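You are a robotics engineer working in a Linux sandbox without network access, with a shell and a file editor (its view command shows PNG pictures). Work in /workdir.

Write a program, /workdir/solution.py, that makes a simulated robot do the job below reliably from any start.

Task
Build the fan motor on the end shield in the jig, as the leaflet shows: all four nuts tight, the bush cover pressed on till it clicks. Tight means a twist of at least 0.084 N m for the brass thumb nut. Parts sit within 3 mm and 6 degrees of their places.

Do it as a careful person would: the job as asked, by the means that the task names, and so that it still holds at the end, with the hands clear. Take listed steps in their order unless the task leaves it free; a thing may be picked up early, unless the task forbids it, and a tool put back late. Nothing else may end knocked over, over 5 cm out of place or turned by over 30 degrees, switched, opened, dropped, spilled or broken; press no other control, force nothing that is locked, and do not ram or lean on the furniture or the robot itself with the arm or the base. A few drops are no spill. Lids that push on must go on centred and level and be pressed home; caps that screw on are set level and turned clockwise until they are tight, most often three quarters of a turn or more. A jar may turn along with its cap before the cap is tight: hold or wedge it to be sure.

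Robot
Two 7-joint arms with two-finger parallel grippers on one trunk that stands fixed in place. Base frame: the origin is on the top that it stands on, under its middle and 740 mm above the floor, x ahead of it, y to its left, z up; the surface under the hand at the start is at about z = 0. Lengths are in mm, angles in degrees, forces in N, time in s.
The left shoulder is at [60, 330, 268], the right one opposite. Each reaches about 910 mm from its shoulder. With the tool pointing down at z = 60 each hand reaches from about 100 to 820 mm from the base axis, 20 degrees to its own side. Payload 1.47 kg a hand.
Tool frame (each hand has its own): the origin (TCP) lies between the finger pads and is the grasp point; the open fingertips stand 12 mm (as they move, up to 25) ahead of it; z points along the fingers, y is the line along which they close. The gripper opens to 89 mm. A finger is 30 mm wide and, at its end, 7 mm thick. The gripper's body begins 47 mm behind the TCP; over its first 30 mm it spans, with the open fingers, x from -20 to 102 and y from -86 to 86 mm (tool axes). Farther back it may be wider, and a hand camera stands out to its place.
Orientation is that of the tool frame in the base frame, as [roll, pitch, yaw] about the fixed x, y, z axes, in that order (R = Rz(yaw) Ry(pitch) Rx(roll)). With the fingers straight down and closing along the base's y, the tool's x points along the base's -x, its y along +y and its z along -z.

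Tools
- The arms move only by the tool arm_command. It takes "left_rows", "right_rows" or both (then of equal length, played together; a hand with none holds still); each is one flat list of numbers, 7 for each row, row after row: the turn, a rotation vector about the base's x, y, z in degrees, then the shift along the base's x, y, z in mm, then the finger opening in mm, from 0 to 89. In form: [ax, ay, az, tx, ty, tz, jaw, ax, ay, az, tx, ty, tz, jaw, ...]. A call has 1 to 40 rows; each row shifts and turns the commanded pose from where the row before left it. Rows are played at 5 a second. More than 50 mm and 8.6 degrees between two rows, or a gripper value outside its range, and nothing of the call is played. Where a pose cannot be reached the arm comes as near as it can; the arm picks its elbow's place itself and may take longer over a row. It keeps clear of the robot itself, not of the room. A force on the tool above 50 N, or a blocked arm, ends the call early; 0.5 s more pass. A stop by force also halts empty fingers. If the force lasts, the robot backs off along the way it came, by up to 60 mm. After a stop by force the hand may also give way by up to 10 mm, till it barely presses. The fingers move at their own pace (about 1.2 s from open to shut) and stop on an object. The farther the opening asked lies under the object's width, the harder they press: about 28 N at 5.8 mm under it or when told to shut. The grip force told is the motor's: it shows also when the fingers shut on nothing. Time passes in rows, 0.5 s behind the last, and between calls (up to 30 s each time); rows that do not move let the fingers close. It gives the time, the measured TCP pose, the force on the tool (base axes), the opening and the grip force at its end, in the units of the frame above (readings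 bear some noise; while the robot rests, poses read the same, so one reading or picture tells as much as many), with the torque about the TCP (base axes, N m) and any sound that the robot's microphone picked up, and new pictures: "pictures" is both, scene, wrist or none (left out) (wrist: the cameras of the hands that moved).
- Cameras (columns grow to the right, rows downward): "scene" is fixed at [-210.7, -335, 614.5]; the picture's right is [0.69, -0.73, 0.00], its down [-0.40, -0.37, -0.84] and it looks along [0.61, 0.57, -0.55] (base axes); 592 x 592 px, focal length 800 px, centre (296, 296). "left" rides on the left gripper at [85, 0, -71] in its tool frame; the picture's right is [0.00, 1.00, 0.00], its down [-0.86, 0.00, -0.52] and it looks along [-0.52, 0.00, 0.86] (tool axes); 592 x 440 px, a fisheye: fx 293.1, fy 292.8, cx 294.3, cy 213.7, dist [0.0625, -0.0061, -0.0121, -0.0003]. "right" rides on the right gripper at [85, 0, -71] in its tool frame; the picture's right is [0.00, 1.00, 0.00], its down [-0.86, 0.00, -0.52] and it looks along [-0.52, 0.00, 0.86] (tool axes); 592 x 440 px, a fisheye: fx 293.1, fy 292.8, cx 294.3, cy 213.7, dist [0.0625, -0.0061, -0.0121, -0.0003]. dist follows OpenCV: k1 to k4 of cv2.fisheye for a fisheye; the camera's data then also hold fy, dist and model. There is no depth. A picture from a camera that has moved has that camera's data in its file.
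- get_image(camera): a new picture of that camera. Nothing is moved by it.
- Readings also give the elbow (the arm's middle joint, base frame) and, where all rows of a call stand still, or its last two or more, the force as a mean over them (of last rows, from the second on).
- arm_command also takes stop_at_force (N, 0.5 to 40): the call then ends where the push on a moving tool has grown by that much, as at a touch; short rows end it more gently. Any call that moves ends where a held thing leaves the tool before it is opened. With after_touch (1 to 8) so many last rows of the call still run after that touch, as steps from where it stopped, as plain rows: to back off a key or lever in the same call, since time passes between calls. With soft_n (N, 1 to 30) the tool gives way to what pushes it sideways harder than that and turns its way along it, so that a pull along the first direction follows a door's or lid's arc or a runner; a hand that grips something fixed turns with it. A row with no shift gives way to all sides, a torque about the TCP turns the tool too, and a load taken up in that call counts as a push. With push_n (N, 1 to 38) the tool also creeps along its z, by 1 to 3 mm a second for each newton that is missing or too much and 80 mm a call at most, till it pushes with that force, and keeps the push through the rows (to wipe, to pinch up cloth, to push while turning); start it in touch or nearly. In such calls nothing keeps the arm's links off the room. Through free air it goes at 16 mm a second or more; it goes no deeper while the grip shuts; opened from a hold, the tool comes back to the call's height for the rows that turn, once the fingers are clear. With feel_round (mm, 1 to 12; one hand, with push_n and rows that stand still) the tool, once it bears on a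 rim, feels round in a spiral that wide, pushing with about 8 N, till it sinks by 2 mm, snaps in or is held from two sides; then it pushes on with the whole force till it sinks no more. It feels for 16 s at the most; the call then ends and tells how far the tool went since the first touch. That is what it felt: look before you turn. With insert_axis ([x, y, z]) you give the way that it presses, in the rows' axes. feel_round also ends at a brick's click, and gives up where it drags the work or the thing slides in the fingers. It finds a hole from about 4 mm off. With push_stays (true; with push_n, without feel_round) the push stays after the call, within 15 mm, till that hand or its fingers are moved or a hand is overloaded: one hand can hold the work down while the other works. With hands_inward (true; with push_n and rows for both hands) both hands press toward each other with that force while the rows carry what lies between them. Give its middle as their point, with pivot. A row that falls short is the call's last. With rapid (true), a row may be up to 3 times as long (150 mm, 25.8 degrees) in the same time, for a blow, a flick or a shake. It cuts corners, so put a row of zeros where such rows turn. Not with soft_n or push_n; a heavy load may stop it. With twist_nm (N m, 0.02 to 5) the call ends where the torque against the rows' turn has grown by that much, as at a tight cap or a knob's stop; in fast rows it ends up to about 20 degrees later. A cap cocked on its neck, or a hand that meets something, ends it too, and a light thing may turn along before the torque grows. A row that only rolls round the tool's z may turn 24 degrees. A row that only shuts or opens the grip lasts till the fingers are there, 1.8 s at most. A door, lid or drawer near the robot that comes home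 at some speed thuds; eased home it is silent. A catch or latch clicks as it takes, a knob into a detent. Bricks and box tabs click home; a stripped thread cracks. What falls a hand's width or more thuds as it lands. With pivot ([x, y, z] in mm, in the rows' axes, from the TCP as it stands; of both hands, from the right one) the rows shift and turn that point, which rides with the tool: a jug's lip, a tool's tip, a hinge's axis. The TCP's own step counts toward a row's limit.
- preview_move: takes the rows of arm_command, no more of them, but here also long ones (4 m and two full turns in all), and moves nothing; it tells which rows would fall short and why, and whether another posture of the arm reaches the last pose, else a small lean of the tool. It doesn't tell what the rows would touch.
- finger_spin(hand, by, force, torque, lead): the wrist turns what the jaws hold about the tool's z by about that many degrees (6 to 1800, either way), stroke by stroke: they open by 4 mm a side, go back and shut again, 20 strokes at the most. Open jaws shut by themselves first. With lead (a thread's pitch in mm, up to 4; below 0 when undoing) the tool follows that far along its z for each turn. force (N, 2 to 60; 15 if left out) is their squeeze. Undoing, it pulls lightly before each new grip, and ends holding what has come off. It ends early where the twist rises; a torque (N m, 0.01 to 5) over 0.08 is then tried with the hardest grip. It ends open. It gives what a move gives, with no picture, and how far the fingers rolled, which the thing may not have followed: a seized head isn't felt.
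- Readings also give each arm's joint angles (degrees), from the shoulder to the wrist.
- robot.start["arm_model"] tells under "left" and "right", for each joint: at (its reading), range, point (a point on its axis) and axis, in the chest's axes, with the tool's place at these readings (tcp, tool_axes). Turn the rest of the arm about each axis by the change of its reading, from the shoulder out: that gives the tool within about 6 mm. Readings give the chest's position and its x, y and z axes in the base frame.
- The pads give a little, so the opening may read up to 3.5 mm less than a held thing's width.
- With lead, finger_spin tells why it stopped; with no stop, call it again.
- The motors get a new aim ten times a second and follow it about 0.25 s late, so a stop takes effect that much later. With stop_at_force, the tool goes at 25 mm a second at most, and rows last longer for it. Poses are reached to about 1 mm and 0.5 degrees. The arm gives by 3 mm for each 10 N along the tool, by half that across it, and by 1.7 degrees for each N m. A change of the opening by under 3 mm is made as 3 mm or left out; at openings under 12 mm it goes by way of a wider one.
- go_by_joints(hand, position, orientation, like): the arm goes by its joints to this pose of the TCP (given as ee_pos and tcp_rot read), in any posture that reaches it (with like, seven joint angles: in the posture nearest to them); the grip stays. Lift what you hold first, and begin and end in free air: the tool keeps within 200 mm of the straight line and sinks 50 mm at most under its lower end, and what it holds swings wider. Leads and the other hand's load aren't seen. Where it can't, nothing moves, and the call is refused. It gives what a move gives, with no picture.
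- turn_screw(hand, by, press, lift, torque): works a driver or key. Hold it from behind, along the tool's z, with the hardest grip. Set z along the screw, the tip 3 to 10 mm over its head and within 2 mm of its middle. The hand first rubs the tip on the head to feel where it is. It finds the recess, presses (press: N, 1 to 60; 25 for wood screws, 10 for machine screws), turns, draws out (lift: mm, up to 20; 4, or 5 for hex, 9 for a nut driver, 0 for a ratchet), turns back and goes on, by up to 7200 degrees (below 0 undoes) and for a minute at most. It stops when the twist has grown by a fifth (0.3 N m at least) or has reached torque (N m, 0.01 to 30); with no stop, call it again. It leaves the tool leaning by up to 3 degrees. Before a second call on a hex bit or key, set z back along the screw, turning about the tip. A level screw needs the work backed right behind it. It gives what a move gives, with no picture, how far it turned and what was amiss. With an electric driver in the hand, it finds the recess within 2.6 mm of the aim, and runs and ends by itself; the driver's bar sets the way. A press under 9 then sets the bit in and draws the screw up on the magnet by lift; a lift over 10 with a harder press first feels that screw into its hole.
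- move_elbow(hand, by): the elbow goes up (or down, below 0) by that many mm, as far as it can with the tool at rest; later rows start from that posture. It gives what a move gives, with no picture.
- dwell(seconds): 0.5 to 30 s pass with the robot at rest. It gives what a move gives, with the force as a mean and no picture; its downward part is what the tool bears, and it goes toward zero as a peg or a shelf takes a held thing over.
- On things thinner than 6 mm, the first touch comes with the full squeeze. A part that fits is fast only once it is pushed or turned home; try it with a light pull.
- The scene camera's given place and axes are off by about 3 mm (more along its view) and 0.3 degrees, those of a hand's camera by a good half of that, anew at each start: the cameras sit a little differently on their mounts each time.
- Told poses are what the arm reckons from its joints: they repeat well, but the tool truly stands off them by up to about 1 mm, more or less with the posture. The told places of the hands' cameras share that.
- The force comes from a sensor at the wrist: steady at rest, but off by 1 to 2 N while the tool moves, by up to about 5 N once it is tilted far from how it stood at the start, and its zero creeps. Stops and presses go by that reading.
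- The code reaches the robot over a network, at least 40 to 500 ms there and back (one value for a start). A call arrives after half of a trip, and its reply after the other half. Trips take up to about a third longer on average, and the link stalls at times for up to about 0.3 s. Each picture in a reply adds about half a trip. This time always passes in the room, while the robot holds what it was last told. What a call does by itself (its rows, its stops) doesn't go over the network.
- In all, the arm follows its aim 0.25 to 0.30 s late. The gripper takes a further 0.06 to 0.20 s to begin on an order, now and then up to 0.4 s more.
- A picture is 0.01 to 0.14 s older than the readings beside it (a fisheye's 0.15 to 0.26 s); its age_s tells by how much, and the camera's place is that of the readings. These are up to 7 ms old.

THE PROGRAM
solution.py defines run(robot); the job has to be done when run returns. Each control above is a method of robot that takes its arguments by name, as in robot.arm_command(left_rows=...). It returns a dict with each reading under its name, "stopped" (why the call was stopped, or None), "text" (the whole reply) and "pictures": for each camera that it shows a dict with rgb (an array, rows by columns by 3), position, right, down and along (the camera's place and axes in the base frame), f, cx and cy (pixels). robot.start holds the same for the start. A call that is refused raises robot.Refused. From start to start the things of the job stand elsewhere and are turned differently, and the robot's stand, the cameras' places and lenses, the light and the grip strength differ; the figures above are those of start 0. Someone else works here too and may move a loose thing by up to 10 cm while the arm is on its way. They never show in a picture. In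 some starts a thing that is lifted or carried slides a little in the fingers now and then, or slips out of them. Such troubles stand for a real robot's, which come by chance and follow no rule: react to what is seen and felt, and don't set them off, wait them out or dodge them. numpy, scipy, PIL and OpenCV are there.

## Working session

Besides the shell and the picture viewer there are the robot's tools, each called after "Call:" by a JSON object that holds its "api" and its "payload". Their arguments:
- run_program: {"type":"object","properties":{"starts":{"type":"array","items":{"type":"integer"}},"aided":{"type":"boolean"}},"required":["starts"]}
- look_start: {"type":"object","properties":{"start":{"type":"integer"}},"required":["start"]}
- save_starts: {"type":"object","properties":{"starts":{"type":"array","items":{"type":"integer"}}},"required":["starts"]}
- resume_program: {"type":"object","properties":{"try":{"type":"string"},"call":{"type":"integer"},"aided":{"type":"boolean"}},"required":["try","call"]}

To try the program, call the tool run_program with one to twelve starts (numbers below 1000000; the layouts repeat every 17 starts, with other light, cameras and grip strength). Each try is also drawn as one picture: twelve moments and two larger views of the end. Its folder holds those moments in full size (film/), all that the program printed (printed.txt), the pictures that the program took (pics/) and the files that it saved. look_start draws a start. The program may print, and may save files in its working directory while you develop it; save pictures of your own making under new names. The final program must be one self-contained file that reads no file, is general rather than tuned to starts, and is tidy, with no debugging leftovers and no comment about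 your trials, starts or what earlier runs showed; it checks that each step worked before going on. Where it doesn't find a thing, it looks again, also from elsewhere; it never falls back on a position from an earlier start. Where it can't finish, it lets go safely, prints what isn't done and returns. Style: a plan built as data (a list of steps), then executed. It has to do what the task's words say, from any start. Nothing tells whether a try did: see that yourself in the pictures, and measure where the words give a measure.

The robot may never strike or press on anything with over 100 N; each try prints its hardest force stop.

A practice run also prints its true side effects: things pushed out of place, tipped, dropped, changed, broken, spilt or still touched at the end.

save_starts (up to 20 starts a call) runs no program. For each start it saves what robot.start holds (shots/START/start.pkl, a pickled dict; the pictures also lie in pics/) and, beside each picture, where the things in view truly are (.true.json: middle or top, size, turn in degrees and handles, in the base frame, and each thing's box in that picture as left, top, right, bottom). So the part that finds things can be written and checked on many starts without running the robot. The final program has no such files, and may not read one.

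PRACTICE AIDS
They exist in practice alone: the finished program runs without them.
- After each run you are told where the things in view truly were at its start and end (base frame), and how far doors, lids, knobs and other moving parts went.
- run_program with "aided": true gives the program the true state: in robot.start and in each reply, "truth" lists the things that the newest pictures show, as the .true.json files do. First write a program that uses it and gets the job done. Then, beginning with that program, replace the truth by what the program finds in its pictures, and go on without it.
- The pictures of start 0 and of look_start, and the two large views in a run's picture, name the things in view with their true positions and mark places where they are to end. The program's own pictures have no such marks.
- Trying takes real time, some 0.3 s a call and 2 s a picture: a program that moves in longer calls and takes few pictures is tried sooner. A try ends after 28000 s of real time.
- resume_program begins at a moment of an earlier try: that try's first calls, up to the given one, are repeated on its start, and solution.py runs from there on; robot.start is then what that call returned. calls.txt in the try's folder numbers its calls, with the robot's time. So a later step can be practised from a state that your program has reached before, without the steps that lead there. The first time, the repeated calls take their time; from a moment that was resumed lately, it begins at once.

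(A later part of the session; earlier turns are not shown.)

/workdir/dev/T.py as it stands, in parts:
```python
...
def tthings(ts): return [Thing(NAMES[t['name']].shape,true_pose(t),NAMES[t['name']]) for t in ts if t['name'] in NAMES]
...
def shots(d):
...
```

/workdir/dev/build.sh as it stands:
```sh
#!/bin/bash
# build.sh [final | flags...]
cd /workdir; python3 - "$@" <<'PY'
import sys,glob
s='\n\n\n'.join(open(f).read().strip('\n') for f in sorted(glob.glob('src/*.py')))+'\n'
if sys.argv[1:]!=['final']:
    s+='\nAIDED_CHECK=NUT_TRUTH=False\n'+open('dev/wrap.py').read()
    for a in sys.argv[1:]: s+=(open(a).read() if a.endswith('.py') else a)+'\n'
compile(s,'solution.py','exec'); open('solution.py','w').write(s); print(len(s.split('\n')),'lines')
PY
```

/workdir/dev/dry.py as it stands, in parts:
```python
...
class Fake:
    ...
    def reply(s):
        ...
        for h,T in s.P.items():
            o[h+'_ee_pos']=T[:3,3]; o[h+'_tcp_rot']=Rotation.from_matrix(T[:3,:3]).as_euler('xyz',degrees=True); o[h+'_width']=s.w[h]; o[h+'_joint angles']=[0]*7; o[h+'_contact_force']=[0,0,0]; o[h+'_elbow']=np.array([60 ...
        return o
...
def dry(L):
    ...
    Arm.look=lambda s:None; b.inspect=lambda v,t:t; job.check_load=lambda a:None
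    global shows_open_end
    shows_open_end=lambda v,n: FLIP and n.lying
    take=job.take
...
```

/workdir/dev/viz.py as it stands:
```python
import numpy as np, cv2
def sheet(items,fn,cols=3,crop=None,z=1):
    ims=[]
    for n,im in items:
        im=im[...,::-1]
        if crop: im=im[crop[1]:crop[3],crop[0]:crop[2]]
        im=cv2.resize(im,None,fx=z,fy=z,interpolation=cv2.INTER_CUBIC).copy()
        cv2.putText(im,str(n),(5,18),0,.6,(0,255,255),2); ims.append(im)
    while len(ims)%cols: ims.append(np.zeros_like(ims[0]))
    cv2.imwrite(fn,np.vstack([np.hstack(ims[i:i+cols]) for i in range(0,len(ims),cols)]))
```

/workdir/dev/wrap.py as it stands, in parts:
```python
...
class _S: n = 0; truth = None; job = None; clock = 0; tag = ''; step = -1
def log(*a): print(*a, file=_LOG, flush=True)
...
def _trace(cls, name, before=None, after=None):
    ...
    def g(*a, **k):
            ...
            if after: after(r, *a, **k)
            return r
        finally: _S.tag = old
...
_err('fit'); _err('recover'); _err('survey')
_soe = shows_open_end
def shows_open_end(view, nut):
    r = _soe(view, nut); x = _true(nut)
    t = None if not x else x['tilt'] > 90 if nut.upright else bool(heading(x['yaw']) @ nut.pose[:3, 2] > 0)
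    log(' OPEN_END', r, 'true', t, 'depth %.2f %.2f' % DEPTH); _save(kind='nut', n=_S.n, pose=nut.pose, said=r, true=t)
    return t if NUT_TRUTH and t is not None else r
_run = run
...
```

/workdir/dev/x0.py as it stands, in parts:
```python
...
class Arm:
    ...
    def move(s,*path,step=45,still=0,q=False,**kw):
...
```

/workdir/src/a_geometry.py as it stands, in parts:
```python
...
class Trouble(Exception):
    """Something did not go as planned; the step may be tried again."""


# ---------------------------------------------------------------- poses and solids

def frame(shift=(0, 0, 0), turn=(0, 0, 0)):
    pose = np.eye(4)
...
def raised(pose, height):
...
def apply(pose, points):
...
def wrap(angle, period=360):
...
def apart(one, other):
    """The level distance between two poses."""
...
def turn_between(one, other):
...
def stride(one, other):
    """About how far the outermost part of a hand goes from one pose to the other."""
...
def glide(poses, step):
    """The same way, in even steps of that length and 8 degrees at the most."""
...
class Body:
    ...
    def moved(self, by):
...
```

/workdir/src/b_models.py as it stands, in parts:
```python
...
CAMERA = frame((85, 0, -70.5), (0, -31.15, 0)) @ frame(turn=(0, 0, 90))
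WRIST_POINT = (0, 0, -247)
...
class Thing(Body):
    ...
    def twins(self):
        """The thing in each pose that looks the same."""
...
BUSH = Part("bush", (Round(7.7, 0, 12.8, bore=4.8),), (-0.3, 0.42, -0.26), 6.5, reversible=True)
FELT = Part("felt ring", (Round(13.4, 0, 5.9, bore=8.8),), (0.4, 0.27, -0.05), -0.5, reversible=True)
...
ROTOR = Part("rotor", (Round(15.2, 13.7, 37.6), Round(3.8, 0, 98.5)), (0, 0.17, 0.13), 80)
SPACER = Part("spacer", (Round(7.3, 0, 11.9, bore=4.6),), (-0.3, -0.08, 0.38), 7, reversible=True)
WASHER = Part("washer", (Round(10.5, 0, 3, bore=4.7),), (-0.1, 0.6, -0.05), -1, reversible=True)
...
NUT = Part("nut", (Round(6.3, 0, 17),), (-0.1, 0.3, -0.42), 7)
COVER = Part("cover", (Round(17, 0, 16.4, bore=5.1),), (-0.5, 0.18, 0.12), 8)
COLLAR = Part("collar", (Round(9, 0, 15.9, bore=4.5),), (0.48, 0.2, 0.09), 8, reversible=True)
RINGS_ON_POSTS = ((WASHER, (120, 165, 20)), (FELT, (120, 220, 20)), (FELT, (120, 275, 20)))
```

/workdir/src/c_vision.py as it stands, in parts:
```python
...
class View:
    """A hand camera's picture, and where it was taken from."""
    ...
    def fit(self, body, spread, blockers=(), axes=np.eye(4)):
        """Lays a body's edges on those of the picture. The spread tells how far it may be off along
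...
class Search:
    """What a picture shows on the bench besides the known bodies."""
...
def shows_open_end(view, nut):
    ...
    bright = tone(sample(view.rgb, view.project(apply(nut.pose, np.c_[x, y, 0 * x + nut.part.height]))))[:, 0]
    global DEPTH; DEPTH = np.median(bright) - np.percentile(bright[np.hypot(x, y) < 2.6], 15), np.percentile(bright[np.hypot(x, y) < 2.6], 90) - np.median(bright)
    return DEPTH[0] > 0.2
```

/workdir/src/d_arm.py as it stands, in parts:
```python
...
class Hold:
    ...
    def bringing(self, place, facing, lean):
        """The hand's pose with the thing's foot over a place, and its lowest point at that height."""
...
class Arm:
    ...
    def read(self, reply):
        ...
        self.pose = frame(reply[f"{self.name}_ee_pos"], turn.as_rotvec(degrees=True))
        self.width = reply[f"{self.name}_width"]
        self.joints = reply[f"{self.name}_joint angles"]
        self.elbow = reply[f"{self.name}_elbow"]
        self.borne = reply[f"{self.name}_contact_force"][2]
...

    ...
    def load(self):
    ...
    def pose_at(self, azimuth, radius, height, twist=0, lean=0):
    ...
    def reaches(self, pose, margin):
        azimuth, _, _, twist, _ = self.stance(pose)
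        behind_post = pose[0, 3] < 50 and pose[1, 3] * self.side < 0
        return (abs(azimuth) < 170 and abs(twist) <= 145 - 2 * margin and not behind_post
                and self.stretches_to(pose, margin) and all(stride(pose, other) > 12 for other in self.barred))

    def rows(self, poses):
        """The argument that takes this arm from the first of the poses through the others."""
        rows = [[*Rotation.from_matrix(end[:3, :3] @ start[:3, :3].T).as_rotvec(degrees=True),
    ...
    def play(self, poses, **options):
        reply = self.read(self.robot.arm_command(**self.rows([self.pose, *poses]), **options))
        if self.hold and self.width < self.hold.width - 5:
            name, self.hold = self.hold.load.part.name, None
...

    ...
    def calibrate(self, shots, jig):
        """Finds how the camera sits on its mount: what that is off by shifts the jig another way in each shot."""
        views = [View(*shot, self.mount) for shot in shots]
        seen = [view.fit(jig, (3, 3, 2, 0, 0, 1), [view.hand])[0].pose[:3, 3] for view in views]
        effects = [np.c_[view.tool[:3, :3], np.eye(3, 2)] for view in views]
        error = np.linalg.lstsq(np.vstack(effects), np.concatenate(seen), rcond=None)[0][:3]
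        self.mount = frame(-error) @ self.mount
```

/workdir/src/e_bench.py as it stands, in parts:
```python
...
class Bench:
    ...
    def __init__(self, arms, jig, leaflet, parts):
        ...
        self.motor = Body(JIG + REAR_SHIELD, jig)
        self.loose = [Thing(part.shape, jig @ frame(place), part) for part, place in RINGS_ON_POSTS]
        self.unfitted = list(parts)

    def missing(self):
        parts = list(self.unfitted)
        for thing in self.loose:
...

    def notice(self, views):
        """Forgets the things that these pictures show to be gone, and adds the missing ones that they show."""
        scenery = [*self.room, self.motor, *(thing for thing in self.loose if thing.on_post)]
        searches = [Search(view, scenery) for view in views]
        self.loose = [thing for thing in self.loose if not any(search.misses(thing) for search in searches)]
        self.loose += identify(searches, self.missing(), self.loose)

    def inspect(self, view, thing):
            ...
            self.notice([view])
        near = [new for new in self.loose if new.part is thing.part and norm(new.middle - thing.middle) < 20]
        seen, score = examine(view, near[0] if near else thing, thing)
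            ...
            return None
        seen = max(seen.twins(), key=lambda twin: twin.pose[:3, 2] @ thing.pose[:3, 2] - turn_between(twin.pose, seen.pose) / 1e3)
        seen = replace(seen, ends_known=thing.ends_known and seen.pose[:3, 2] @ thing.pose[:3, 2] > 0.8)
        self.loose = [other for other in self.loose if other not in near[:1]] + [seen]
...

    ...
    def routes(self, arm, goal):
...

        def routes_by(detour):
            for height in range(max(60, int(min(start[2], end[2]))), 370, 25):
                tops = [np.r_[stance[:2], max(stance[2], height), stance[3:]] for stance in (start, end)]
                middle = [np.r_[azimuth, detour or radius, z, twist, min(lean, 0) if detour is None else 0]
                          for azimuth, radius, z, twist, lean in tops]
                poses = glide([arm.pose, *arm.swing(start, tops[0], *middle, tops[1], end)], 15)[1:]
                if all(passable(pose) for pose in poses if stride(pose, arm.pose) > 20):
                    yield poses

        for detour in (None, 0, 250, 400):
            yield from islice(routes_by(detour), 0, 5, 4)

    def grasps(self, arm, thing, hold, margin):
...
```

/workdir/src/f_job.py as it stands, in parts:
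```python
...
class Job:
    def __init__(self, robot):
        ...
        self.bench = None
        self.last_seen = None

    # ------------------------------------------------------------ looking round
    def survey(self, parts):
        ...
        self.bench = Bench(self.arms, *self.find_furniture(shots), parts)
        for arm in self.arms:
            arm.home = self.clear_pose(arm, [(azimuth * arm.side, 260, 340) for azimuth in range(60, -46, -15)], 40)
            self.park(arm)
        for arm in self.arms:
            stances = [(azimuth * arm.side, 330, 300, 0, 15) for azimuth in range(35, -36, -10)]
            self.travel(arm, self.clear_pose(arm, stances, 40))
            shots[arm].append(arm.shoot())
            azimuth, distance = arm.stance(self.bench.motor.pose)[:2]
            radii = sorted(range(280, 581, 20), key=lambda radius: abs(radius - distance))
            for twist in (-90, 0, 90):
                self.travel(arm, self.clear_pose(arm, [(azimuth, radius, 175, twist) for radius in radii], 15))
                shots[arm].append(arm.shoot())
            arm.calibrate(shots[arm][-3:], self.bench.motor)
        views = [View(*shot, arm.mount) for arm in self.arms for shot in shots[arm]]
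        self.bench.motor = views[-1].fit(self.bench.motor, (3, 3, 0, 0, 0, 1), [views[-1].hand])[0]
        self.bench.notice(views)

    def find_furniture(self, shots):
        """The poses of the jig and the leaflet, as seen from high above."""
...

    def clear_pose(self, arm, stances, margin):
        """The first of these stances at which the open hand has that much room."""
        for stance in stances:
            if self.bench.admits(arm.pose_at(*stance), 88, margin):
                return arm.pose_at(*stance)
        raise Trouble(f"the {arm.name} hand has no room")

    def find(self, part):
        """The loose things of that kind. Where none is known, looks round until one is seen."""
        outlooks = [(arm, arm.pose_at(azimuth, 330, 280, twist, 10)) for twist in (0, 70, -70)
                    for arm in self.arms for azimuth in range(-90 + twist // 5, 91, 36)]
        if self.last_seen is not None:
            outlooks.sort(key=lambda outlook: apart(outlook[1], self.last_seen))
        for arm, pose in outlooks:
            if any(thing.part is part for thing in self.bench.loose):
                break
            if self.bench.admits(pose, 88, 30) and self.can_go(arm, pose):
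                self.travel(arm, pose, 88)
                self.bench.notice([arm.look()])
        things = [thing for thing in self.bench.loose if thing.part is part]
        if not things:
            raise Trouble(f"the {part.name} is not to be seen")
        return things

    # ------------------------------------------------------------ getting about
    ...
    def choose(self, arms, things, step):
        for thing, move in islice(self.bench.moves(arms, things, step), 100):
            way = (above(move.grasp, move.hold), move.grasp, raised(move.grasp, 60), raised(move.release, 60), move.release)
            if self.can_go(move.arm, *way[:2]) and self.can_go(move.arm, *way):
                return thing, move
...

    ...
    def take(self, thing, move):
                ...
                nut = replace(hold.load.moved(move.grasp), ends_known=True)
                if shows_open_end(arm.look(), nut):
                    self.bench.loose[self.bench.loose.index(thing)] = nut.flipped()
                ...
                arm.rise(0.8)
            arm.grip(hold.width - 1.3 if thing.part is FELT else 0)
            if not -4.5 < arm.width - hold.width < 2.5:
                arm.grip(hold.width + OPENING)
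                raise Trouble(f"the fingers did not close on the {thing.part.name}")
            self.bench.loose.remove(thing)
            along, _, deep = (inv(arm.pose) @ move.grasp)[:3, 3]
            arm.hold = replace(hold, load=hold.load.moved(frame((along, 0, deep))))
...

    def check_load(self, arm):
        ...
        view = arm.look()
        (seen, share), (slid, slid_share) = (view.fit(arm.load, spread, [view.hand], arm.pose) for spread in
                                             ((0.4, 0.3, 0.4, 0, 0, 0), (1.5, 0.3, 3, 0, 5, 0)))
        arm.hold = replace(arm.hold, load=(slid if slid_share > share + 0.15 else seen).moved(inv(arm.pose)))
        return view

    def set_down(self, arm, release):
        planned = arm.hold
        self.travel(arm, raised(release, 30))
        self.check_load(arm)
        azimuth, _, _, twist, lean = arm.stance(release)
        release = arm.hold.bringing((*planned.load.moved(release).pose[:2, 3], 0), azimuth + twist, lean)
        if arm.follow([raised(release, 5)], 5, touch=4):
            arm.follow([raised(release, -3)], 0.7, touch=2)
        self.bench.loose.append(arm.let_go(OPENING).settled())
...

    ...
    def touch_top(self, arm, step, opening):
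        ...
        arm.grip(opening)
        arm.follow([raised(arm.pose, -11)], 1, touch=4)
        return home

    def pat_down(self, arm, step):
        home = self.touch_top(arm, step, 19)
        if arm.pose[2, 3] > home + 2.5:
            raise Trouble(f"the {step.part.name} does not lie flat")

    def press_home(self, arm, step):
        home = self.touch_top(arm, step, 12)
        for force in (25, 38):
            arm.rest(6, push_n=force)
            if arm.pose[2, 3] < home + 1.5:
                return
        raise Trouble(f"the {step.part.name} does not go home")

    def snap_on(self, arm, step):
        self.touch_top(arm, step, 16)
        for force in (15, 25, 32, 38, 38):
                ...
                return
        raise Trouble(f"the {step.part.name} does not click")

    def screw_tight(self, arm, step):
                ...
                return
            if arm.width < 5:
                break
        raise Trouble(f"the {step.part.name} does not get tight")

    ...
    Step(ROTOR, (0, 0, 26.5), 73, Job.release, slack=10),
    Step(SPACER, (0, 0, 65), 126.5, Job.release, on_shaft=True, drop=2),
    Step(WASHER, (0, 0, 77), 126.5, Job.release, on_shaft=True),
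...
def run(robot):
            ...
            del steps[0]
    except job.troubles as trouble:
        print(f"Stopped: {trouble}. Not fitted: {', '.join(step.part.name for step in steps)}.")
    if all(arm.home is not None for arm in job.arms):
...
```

```bash
cd /workdir; cp -r src dev/src_015; python3 - <<'EOF'
import re
def sub(f, old, new, count=1):
    s=open(f).read(); assert old in s, (f, old[:60]); open(f,'w').write(s.replace(old,new,count))
A,B,C,D,E,F=[f'src/{n}.py' for n in 'a_geometry b_models c_vision d_arm e_bench f_job'.split()]
sub(A,'''    """Something did not go as planned; the step may be tried again."""
''','''    """Something did not go as planned; the step may be tried again."""


class Impasse(Exception):
    """A part is in the motor but not home; the job cannot go on."""
''')
sub(B,'(-0.3, -0.08, 0.38), 7, reversible','(-0.3, -0.08, 0.38), 3, reversible')
sub(B,'(0.48, 0.2, 0.09), 8, reversible','(0.48, 0.2, 0.09), 4, reversible')
sub(C,'''    global DEPTH; DEPTH = np.median(bright) - np.percentile(bright[np.hypot(x, y) < 2.6], 15), np.percentile(bright[np.hypot(x, y) < 2.6], 90) - np.median(bright)
    return DEPTH[0] > 0.2
''','''    return np.median(bright) - np.percentile(bright[np.hypot(x, y) < 2.6], 15)
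''')
sub(C,'''def shows_open_end(view, nut):
    """Whether the nut has its hole in the end that is taken for its top."""''','''def hollowness(view, nut):
    """How much darker than the rest of it the middle of the end is that is taken for a nut's top."""''')
sub(F,"if shows_open_end(arm.look(), nut):","if hollowness(arm.look(), nut) > 0.3:")
# arm
sub(D,'''        self.width = reply[f"{self.name}_width"]
''','''        self.width = reply[f"{self.name}_width"]
        self.squeeze = reply[f"{self.name}_finger_force"]
''')
sub(D,"if self.hold and self.width < self.hold.width - 5:","if self.hold and (self.width < self.hold.width - 5 or self.squeeze < 0.3):")
sub(D,'''        behind_post = pose[0, 3] < 50 and pose[1, 3] * self.side < 0
        return (abs(azimuth) < 170 and abs(twist) <= 145 - 2 * margin and not behind_post
                and self.stretches_to(pose, margin) and all(stride(pose, other) > 12 for other in self.barred))
''','''        behind_post = pose[0, 3] < 50 and pose[1, 3] * self.side < 0
        from_other_base = apply(pose, [WRIST_POINT, CAMERA[:3, 3]]) - self.base * (1, -1, 1)
        return (abs(azimuth) < 170 and abs(twist) <= 145 - 2 * margin and not behind_post
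                and norm(from_other_base[:, :2], axis=1).min() > 180 + 3 * margin
                and self.stretches_to(pose, margin) and all(stride(pose, other) > 12 for other in self.barred))
''')
sub(D,'''        views = [View(*shot, self.mount) for shot in shots]
        seen = [view.fit(jig, (3, 3, 2, 0, 0, 1), [view.hand])[0].pose[:3, 3] for view in views]
        effects = [np.c_[view.tool[:3, :3], np.eye(3, 2)] for view in views]
        error = np.linalg.lstsq(np.vstack(effects), np.concatenate(seen), rcond=None)[0][:3]
''','''        effects, shifts = [0.05 * np.eye(5)], [np.zeros(5)]
        for view in (View(*shot, self.mount) for shot in shots):
            seen, share = view.fit(jig, (3, 3, 2, 0, 0, 1), [view.hand])
            if share > 0.3:
                effects.append(np.c_[view.tool[:3, :3], np.eye(3, 2)])
                shifts.append((seen.pose - jig.pose)[:3, 3])
        error = np.linalg.lstsq(np.vstack(effects), np.concatenate(shifts), rcond=None)[0][:3]
''')
# bench
sub(E,'''        self.loose = [Thing(part.shape, jig @ frame(place), part) for part, place in RINGS_ON_POSTS]
''','''        self.rings = [Thing(part.shape, jig @ frame(place), part) for part, place in RINGS_ON_POSTS]
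        self.loose = list(self.rings)
''')
sub(E,'''        scenery = [*self.room, self.motor, *(thing for thing in self.loose if thing.on_post)]
        searches = [Search(view, scenery) for view in views]
''','''        searches = [Search(view, [*self.room, self.motor, *self.rings]) for view in views]
''')
sub(E,'''        seen = max(seen.twins(), key=lambda twin: twin.pose[:3, 2] @ thing.pose[:3, 2] - turn_between(twin.pose, seen.pose) / 1e3)
''','''        if seen.lying:
            seen = max(seen.twins(), key=lambda twin: twin.pose[:3, 2] @ thing.pose[:3, 2])
''')
sub(E,'''        def routes_by(detour):
            for height in range(max(60, int(min(start[2], end[2]))), 370, 25):
                tops = [np.r_[stance[:2], max(stance[2], height), stance[3:]] for stance in (start, end)]
                middle = [np.r_[azimuth, detour or radius, z, twist, min(lean, 0) if detour is None else 0]
                          for azimuth, radius, z, twist, lean in tops]
                poses = glide([arm.pose, *arm.swing(start, tops[0], *middle, tops[1], end)], 15)[1:]
                if all(passable(pose) for pose in poses if stride(pose, arm.pose) > 20):
                    yield poses

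        for detour in (None, 0, 250, 400):
            yield from islice(routes_by(detour), 0, 5, 4)
''','''        def climb(stance, height, detour, low):
            azimuth, radius, z, twist, lean = stance
            corner = (azimuth, detour, z, twist, lean) if low else (azimuth, radius, max(z, height), twist, lean)
            top = (azimuth, detour or radius, max(z, height), twist, min(lean, 0) if detour is None else 0)
            return [stance, corner, top]

        def routes_by(*manner):
            for height in range(max(60, int(min(start[2], end[2]))), 370, 25):
                stances = climb(start, height, *manner) + climb(end, height, *manner)[::-1]
                poses = glide([arm.pose, *arm.swing(*stances)], 15)[1:]
                if all(passable(pose) for pose in poses if stride(pose, arm.pose) > 20):
                    yield poses

        for detour, low in ((None, False), (0, False), (250, False), (400, False), (400, True), (300, True)):
            yield from islice(routes_by(detour, low), 0, 5, 4)
''')
# job
sub(F,'''        for arm in self.arms:
            arm.home = self.clear_pose(arm, [(azimuth * arm.side, 260, 340) for azimuth in range(60, -46, -15)], 40)
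            self.park(arm)
        for arm in self.arms:
            stances = [(azimuth * arm.side, 330, 300, 0, 15) for azimuth in range(35, -36, -10)]
            self.travel(arm, self.clear_pose(arm, stances, 40))
            shots[arm].append(arm.shoot())
            azimuth, distance = arm.stance(self.bench.motor.pose)[:2]
            radii = sorted(range(280, 581, 20), key=lambda radius: abs(radius - distance))
            for twist in (-90, 0, 90):
                self.travel(arm, self.clear_pose(arm, [(azimuth, radius, 175, twist) for radius in radii], 15))
                shots[arm].append(arm.shoot())
            arm.calibrate(shots[arm][-3:], self.bench.motor)
        views = [View(*shot, arm.mount) for arm in self.arms for shot in shots[arm]]
        self.bench.motor = views[-1].fit(self.bench.motor, (3, 3, 0, 0, 0, 1), [views[-1].hand])[0]
        self.bench.notice(views)
''','''        for arm in self.arms:
            homes = [arm.pose_at(azimuth * arm.side, 260, 340) for azimuth in range(60, -46, -15)]
            arm.home = next((pose for pose in homes if self.bench.admits(pose, 88, 40)), arm.pose)
            self.park(arm)
        for arm in self.arms:
            outlooks = product((330, 260), range(35, -16, -10))
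            shots[arm] += self.shoot(arm, [(azimuth * arm.side, radius, 300, 0, 15) for radius, azimuth in outlooks], 40)
            azimuth, distance = arm.stance(self.bench.motor.pose)[:2]
            radii = sorted(range(280, 581, 20), key=lambda radius: abs(radius - distance))
            of_jig = [shot for twist in (-90, 0, 90)
                      for shot in self.shoot(arm, [(azimuth, radius, 175, twist) for radius in radii], 15)]
            arm.calibrate(of_jig, self.bench.motor)
            shots[arm] += of_jig
        views = [View(*shot, arm.mount) for arm in self.arms for shot in shots[arm]]
        nearest = min(views, key=lambda view: norm(view.tool[:3, 3] - self.bench.motor.middle))
        self.bench.motor = nearest.fit(self.bench.motor, (3, 3, 0, 0, 0, 1), [nearest.hand])[0]
        self.bench.notice(views)
''')
sub(F,'''    def clear_pose(self, arm, stances, margin):
        """The first of these stances at which the open hand has that much room."""
        for stance in stances:
            if self.bench.admits(arm.pose_at(*stance), 88, margin):
                return arm.pose_at(*stance)
        raise Trouble(f"the {arm.name} hand has no room")
''','''    def shoot(self, arm, stances, margin):
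        """A shot from the first of these stances that leaves the open hand that much room, as a list."""
        for pose in (arm.pose_at(*stance) for stance in stances):
            if arm.reaches(pose, 3) and self.bench.admits(pose, 88, margin) and self.can_go(arm, pose):
                with suppress(*self.troubles):
                    self.travel(arm, pose, 88)
                    return [arm.shoot()]
        return []
''')
sub(F,'''        """The loose things of that kind. Where none is known, looks round until one is seen."""
        outlooks = [(arm, arm.pose_at(azimuth, 330, 280, twist, 10)) for twist in (0, 70, -70)
                    for arm in self.arms for azimuth in range(-90 + twist // 5, 91, 36)]
        if self.last_seen is not None:
            outlooks.sort(key=lambda outlook: apart(outlook[1], self.last_seen))
        for arm, pose in outlooks:
            if any(thing.part is part for thing in self.bench.loose):
                break
            if self.bench.admits(pose, 88, 30) and self.can_go(arm, pose):
                self.travel(arm, pose, 88)
                self.bench.notice([arm.look()])
        things = [thing for thing in self.bench.loose if thing.part is part]
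        if not things:
            raise Trouble(f"the {part.name} is not to be seen")
        return things
''','''        """The loose things of that kind. Where none is known, looks round the bench and at the rack's posts."""
        bench = self.bench
        outlooks = [(arm, (azimuth, 330, 280, twist, 10)) for twist in (0, 70, -70)
                    for arm in self.arms for azimuth in range(-90 + twist // 5, 91, 36)]
        outlooks.sort(key=lambda outlook: apart(outlook[0].pose_at(*outlook[1]), self.last_seen))
        for arm, stance in outlooks:
            if bench.of_kind(part):
                break
            for shot in self.shoot(arm, [stance], 30):
                bench.notice([View(*shot, arm.mount)])
        if not bench.of_kind(part):
            bench.loose += [ring for ring in bench.rings if ring.part is part]
        if not bench.of_kind(part):
            raise Trouble(f"the {part.name} is not to be seen")
        return bench.of_kind(part)
''')
sub(F,"        self.last_seen = None\n","        self.last_seen = frame((300, 0, 0))\n")
sub(E,'''    def missing(self):
''','''    def of_kind(self, part):
        return [thing for thing in self.loose if thing.part is part]

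    def missing(self):
''')
sub(E,"near = [new for new in self.loose if new.part is thing.part and norm(new.middle - thing.middle) < 20]","near = [new for new in self.of_kind(thing.part) if norm(new.middle - thing.middle) < 20]")
sub(F,'''            way = (above(move.grasp, move.hold), move.grasp, raised(move.grasp, 60), raised(move.release, 60), move.release)
''','''            grasp, release = move.grasp, move.release
            way = (above(grasp, move.hold), grasp, raised(grasp, 60), raised(release, 60), release)
''')
sub(F,'''            arm.grip(hold.width - 1.3 if thing.part is FELT else 0)
            if not -4.5 < arm.width - hold.width < 2.5:
                arm.grip(hold.width + OPENING)
                raise Trouble(f"the fingers did not close on the {thing.part.name}")
            self.bench.loose.remove(thing)
''','''            arm.grip(hold.width - 2.2 if thing.part is FELT else 0)
            arm.rest(3)
            if not -4.5 < arm.width - hold.width < 2.5 or arm.squeeze < 0.3:
                arm.grip(hold.width + OPENING)
                raise Trouble(f"the fingers did not close on the {thing.part.name}")
            self.bench.loose.remove(thing)
''')
sub(F,'''        (seen, share), (slid, slid_share) = (view.fit(arm.load, spread, [view.hand], arm.pose) for spread in
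                                             ((0.4, 0.3, 0.4, 0, 0, 0), (1.5, 0.3, 3, 0, 5, 0)))
        arm.hold = replace(arm.hold, load=(slid if slid_share > share + 0.15 else seen).moved(inv(arm.pose)))
        return view
''','''        seen, _ = view.fit(arm.load, (0.3, 0.3, 3, 0, 0, 0), [view.hand], arm.pose)
        slide = (seen.middle - arm.load.middle) @ arm.pose[:3, 2]
        if abs(slide) > 1.2:
            arm.hold = replace(arm.hold, load=arm.hold.load.moved(frame((0, 0, slide))))
        return view
''')
sub(F,'''        planned = arm.hold
        self.travel(arm, raised(release, 30))
        self.check_load(arm)
        azimuth, _, _, twist, lean = arm.stance(release)
        release = arm.hold.bringing((*planned.load.moved(release).pose[:2, 3], 0), azimuth + twist, lean)
        if arm.follow([raised(release, 5)], 5, touch=4):
''','''        self.travel(arm, raised(release, 30))
        if arm.follow([raised(release, 8)], 5, touch=4):
''')
sub(F,'''        arm.follow([raised(arm.pose, -11)], 1, touch=4)
        return home

    def pat_down(self, arm, step):
        home = self.touch_top(arm, step, 19)
        if arm.pose[2, 3] > home + 2.5:
            raise Trouble(f"the {step.part.name} does not lie flat")

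    def press_home(self, arm, step):
        home = self.touch_top(arm, step, 12)
        for force in (25, 38):
            arm.rest(6, push_n=force)
            if arm.pose[2, 3] < home + 1.5:
                return
        raise Trouble(f"the {step.part.name} does not go home")
''','''        arm.follow([raised(arm.pose, -11)], 1, touch=4)
        return home

    def pat_down(self, arm, step):
        home = self.touch_top(arm, step, 19)
        if arm.pose[2, 3] > home + 2.5:
            arm.rest(6, push_n=10)
        if arm.pose[2, 3] > home + 2.5:
            raise Impasse(f"the {step.part.name} does not lie flat")

    def press_home(self, arm, step):
        home = self.touch_top(arm, step, 12)
        for force in (25, 38, 38):
            arm.rest(6, push_n=force)
            if arm.pose[2, 3] < home + 1.5:
                return
        raise Impasse(f"the {step.part.name} does not go home")
''')
sub(F,'''raise Trouble(f"the {step.part.name} does not click")''','''raise Impasse(f"the {step.part.name} does not click")''')
sub(F,'''            if arm.width < 5:
                break
        raise Trouble(f"the {step.part.name} does not get tight")''','''            if arm.width < 12:
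                raise Trouble(f"the {step.part.name} is not on its stud")
        raise Impasse(f"the {step.part.name} does not get tight")''')
sub(F,"on_shaft=True, drop=2)","on_shaft=True, drop=6)")
sub(F,"    except job.troubles as trouble:\n        print(f\"Stopped","    except (Impasse, *job.troubles) as trouble:\n        print(f\"Stopped")
# dev
sub('dev/wrap.py','''_soe = shows_open_end
def shows_open_end(view, nut):''','''_soe = hollowness
def hollowness(view, nut):''')
sub('dev/wrap.py',"""log(' OPEN_END', r, 'true', t, 'depth %.2f %.2f' % DEPTH)""","""log(' OPEN_END %.2f' % r, 'true', t)""")
sub('dev/wrap.py',"return t if NUT_TRUTH and t is not None else r","return r")
sub('dev/dry.py',"global shows_open_end\n    shows_open_end=","global hollowness\n    hollowness=")
sub('dev/dry.py',"o[h+'_joint angles']=[0]*7;","o[h+'_joint angles']=[0]*7; o[h+'_finger_force']=5;")
EOF
export OMP_NUM_THREADS=1; (python3 dev/dry.py 0 1 2 3 4 5 6 7 8 > /tmp/d1.txt 2>&1 &  python3 dev/dry.py 9 10 11 12 13 14 15 16 > /tmp/d2.txt 2>&1; wait); cat /tmp/d1.txt /tmp/d2.txt | cut -c1-600
```

```text
L0 homes 59 -29 | rotor l SHIFT [10, 146, 104, 0, -10]>[14, 283, 104, 0, -10] | cpu 3 rows 1378
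L1 homes 29 -59 | rotor l SHIFT [-58, 99, 104, 5, -20]>[-42, 287, 104, 0, -20] | nut r SHIFT [0, 172, 30, -69, -20]>[-2, 285, 30, 0, -20] | cpu 4 rows 1643
L2 homes 45 -59 | capac l SHIFT [-82, 538, 39, 96, -20]>[-73, 525, 39, 44, -20] | rotor l use [-17, 292, 31, -72, -20]>[8, 512, 31, -62, 70] | front l SHIFT [-80, 337, 30, 42, -20]>[-72, 411, 30, 43, -20] | cpu 4 rows 1648
L3 homes 59 -45 | front l SHIFT [15, 187, 34, -40, -10]>[62, 283, 34, 0, -10] | nut l SHIFT [-75, 150, 30, 22, -20]>[-76, 284, 30, 47, -20] | !! bush: the bush is out of reach | cpu 5 rows 1333
L4 homes 59 14 | rotor l use [2, 373, 31, -137, -20]>[16, 392, 31, -62, 70] | front l SHIFT [-83, 153, 28, 82, -30]>[-66, 297, 28, 0, -30] | nut l SHIFT [-29, 202, 31, 97, -40]>[-52, 285, 31, 2, -40] | cpu 6 rows 1521
L5 homes 59 14 | nut l SHIFT [-79, 306, 30, 109, -20]>[-74, 325, 30, 0, -20] | bush l SHIFT [-40, 182, 31, -2, -10]>[-50, 283, 31, 0, -10] | cpu 5 rows 1381
L6 homes 45 -59 | nut r SHIFT [3, 109, 31, -39, -40]>[6, 293, 31, 0, -40] | nut r SHIFT [80, 528, 30, -115, -20]>[87, 440, 30, 89, -20] | bush l SHIFT [-154, 114, 31, 35, -30]>[76, 280, 31, -88, -30] | cpu 7 rows 1745
L7 homes 59 -45 | front l SHIFT [-24, 170, 32, 14, -10]>[46, 293, 32, 0, -10] | nut l SHIFT [-76, 563, 29, 87, -10]>[-75, 521, 29, 46, -10] | cover l SHIFT [-56, 173, 32, 6, -10]>[-66, 283, 32, 0, -10] | cpu 4 rows 1622
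L8 homes 59 14 | front l SHIFT [-28, 124, 32, 40, -30]>[-58, 288, 32, 0, -30] | cpu 5 rows 1292
L9 homes 45 -59 | stato l SHIFT [-65, 182, 35, 18, -10]>[-66, 283, 35, 0, -10] | rotor l SHIFT [-7, 319, 35, -30, 0]>[-29, 273, 35, -117, 0] | rotor l use [-32, 266, 31, -114, -20]>[8, 472, 31, -62, 70] | cpu 4 rows 1777
L10 homes 59 -59 | rotor l SHIFT [-39, 414, 35, 41, 0]>[-44, 458, 35, -43, 0] | rotor l use [-45, 463, 31, -42, -20]>[-52, 512, 31, 62, 70] | nut r SHIFT [89, 435, 27, -116, 0]>[77, 400, 27, 1, 0] | colla l SHIFT [-74, 190, 29, -5, -10]>[-74, 283, 29, 0, -10] | cpu 4 rows 1769
L11 homes 59 14 | cover l SHIFT [-45, 181, 32, -7, -10]>[-58, 283, 32, 0, -10] | cpu 5 rows 1308
L12 homes 45 -59 | stato l SHIFT [25, 151, 34, 34, -20]>[38, 286, 34, 0, -20] | bush l SHIFT [-32, 166, 29, -5, -10]>[-32, 290, 29, 43, -10] | cpu 3 rows 1478
L13 homes 29 -59 | nut l SHIFT [-82, 152, 30, 24, -20]>[-74, 285, 30, 0, -20] | bush r SHIFT [85, 580, 31, -135, -30]>[77, 487, 31, -44, -30] | cpu 5 rows 1531
L14 homes 59 14 | nut l SHIFT [-87, 356, 31, 85, -40]>[-74, 369, 31, 45, -40] | cpu 5 rows 1330
L15 homes 59 -14 | stato l SHIFT [102, 173, 34, 64, -20]>[86, 286, 34, 0, -20] | bush l SHIFT [-41, 135, 30, -6, -20]>[-50, 287, 30, 0, -20] | cpu 4 rows 1396
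L16 homes 59 -45 | space l SHIFT [-70, 123, 30, 7, -20]>[-74, 317, 30, 0, -20] | front l SHIFT [-3, 176, 34, -18, -10]>[46, 283, 34, 0, -10] | bush l SHIFT [-43, 168, 31, -13, -10]>[-66, 283, 31, 0, -10] | cpu 5 rows 1662
```

```bash
cd /workdir; export OMP_NUM_THREADS=1; python3 dev/plan.py 3 6 13 >/dev/null; python3 - <<'EOF'
exec(open('/workdir/dev/T.py').read())
for L in (3,6,13):
  for t in tthings(TR.things(L)):
    if t.part in (BUSH,NUT): print(L,t.part.name,t.middle.round(), 'rL',round(norm(t.middle[:2]-(60,330))), 'rR',round(norm(t.middle[:2]-(60,-330))))
EOF
```

```text
3 bush [418. 159.   6.] rL 397 rR 606
3 bush [175. 231.   6.] rL 152 rR 573
3 nut [393. 318.   7.] rL 333 rR 729
3 nut [303.  86.   7.] rL 344 rR 482
3 nut [102. 183.   7.] rL 153 rR 515
3 nut [387.  67.   7.] rL 420 rR 514
6 bush [246. 181.   6.] rL 238 rR 544
6 bush [-37. 288.   6.] rL 106 rR 626
6 nut [ 165. -322.    7.] rL 660 rR 105
6 nut [ 287. -161.    7.] rL 541 rR 283
6 nut [150. 189.   7.] rL 167 rR 527
6 nut [ 245. -139.    7.] rL 504 rR 266
13 bush [ 266. -133.    6.] rL 507 rR 285
13 bush [100. 256.   6.] rL 84 rR 587
13 nut [ 83. 177.   7.] rL 155 rR 508
13 nut [ 281. -278.    7.] rL 647 rR 227
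13 nut [ 306. -203.    7.] rL 587 rR 277
13 nut [220. 115.   7.] rL 268 rR 473Traceback (most recent call last):
  File "/workdir/dev/plan.py", line 4, in <module>
    j=TR.jig(L); J=frame((*j[:2],0),(0,0,j[2])); b=Bench(J,leaflet_true(L),[s.part for s in PLAN]); b.loose+=[t for t in tthings(TR.things(L)) if not t.on_post]
                                                   ~~~~~^^^^^^^^^^^^^^^^^^^^^^^^^^^^^^^^^^^^^^^^^^
TypeError: Bench.__init__() missing 1 required positional argument: 'parts'
```

View /workdir/dev/a.png

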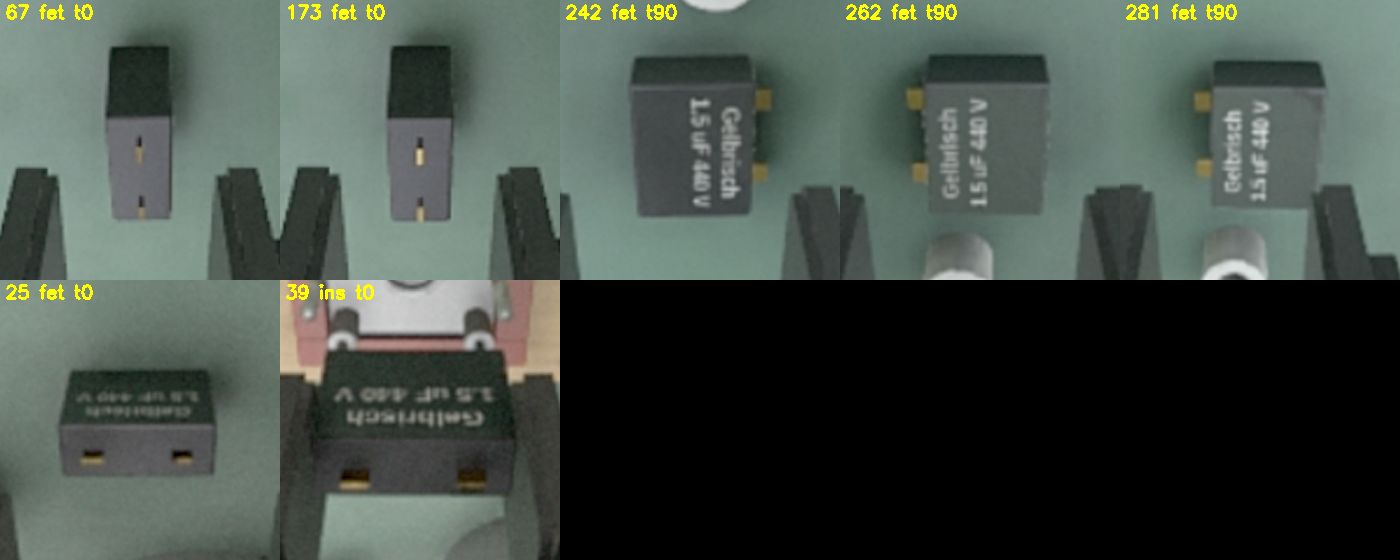

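```bash
cd /workdir; export OMP_NUM_THREADS=1; sed -i 's/.min() > 180 + 3 \* margin/.min() > 21 * margin/' src/d_arm.py; sed -i 's/b=Bench(J,/b=Bench([],J,/' dev/plan.py
(python3 dev/dry.py 3 6 15 > /tmp/d1.txt 2>&1 &  python3 dev/dry.py 13 10 1 > /tmp/d2.txt 2>&1; wait); cat /tmp/d1.txt /tmp/d2.txt | cut -c1-600
cat > dev/retight.py <<'EOF'
def _retight(r, job, step):
    if step.part is NUT:
        arm = max(job.arms, key=lambda a: stride(a.pose, a.home)); _S.nuts = getattr(_S, 'nuts', []) + [(arm, _S.nut_pose)]
    if step is PLAN[11] and RETIGHT:
        for arm, pose in _S.nuts[:2]:
            job.travel(arm, raised(pose, 50), 20); arm.follow([pose], 5, touch=4)
            o = arm.read(arm.robot.finger_spin(hand=arm.name, by=180, lead=0.7, torque=0.1)); arm.jaw = arm.width
            log(' RETIGHT', o['text'][-200:].replace('\n', ' ')); job.withdraw(arm)
def _np(job, arm):
    if arm.hold is None: _S.nut_pose = arm.pose
_trace(Job, 'withdraw', before=_np)
_trace(Job, 'fit', after=_retight)
EOF
dev/build.sh AIDED_CHECK=True RETIGHT=True dev/retight.py
```

```text
L3 homes 59 -45 | front l SHIFT [15, 187, 34, -40, -10]>[62, 283, 34, 0, -10] | cpu 4 rows 1380
L6 homes 45 -59 | nut r SHIFT [3, 109, 31, -39, -40]>[6, 293, 31, 0, -40] | bush l SHIFT [-154, 114, 31, 35, -30]>[76, 280, 31, -88, -30] | cpu 6 rows 1633
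L15 homes 59 -14 | stato l SHIFT [102, 173, 34, 64, -20]>[86, 286, 34, 0, -20] | cpu 4 rows 1383
L13 homes 29 -59 | nut l SHIFT [-82, 152, 30, 24, -20]>[-74, 285, 30, 0, -20] | bush r SHIFT [85, 580, 31, -135, -30]>[77, 487, 31, -44, -30] | cpu 5 rows 1531
L10 homes 59 -59 | rotor l SHIFT [-39, 414, 35, 41, 0]>[-44, 458, 35, -43, 0] | rotor l use [-45, 463, 31, -42, -20]>[-52, 512, 31, 62, 70] | cpu 3 rows 1562
L1 homes 29 -59 | rotor l SHIFT [-58, 99, 104, 5, -20]>[-42, 287, 104, 0, -20] | cpu 5 rows 1535
1534 lines
```

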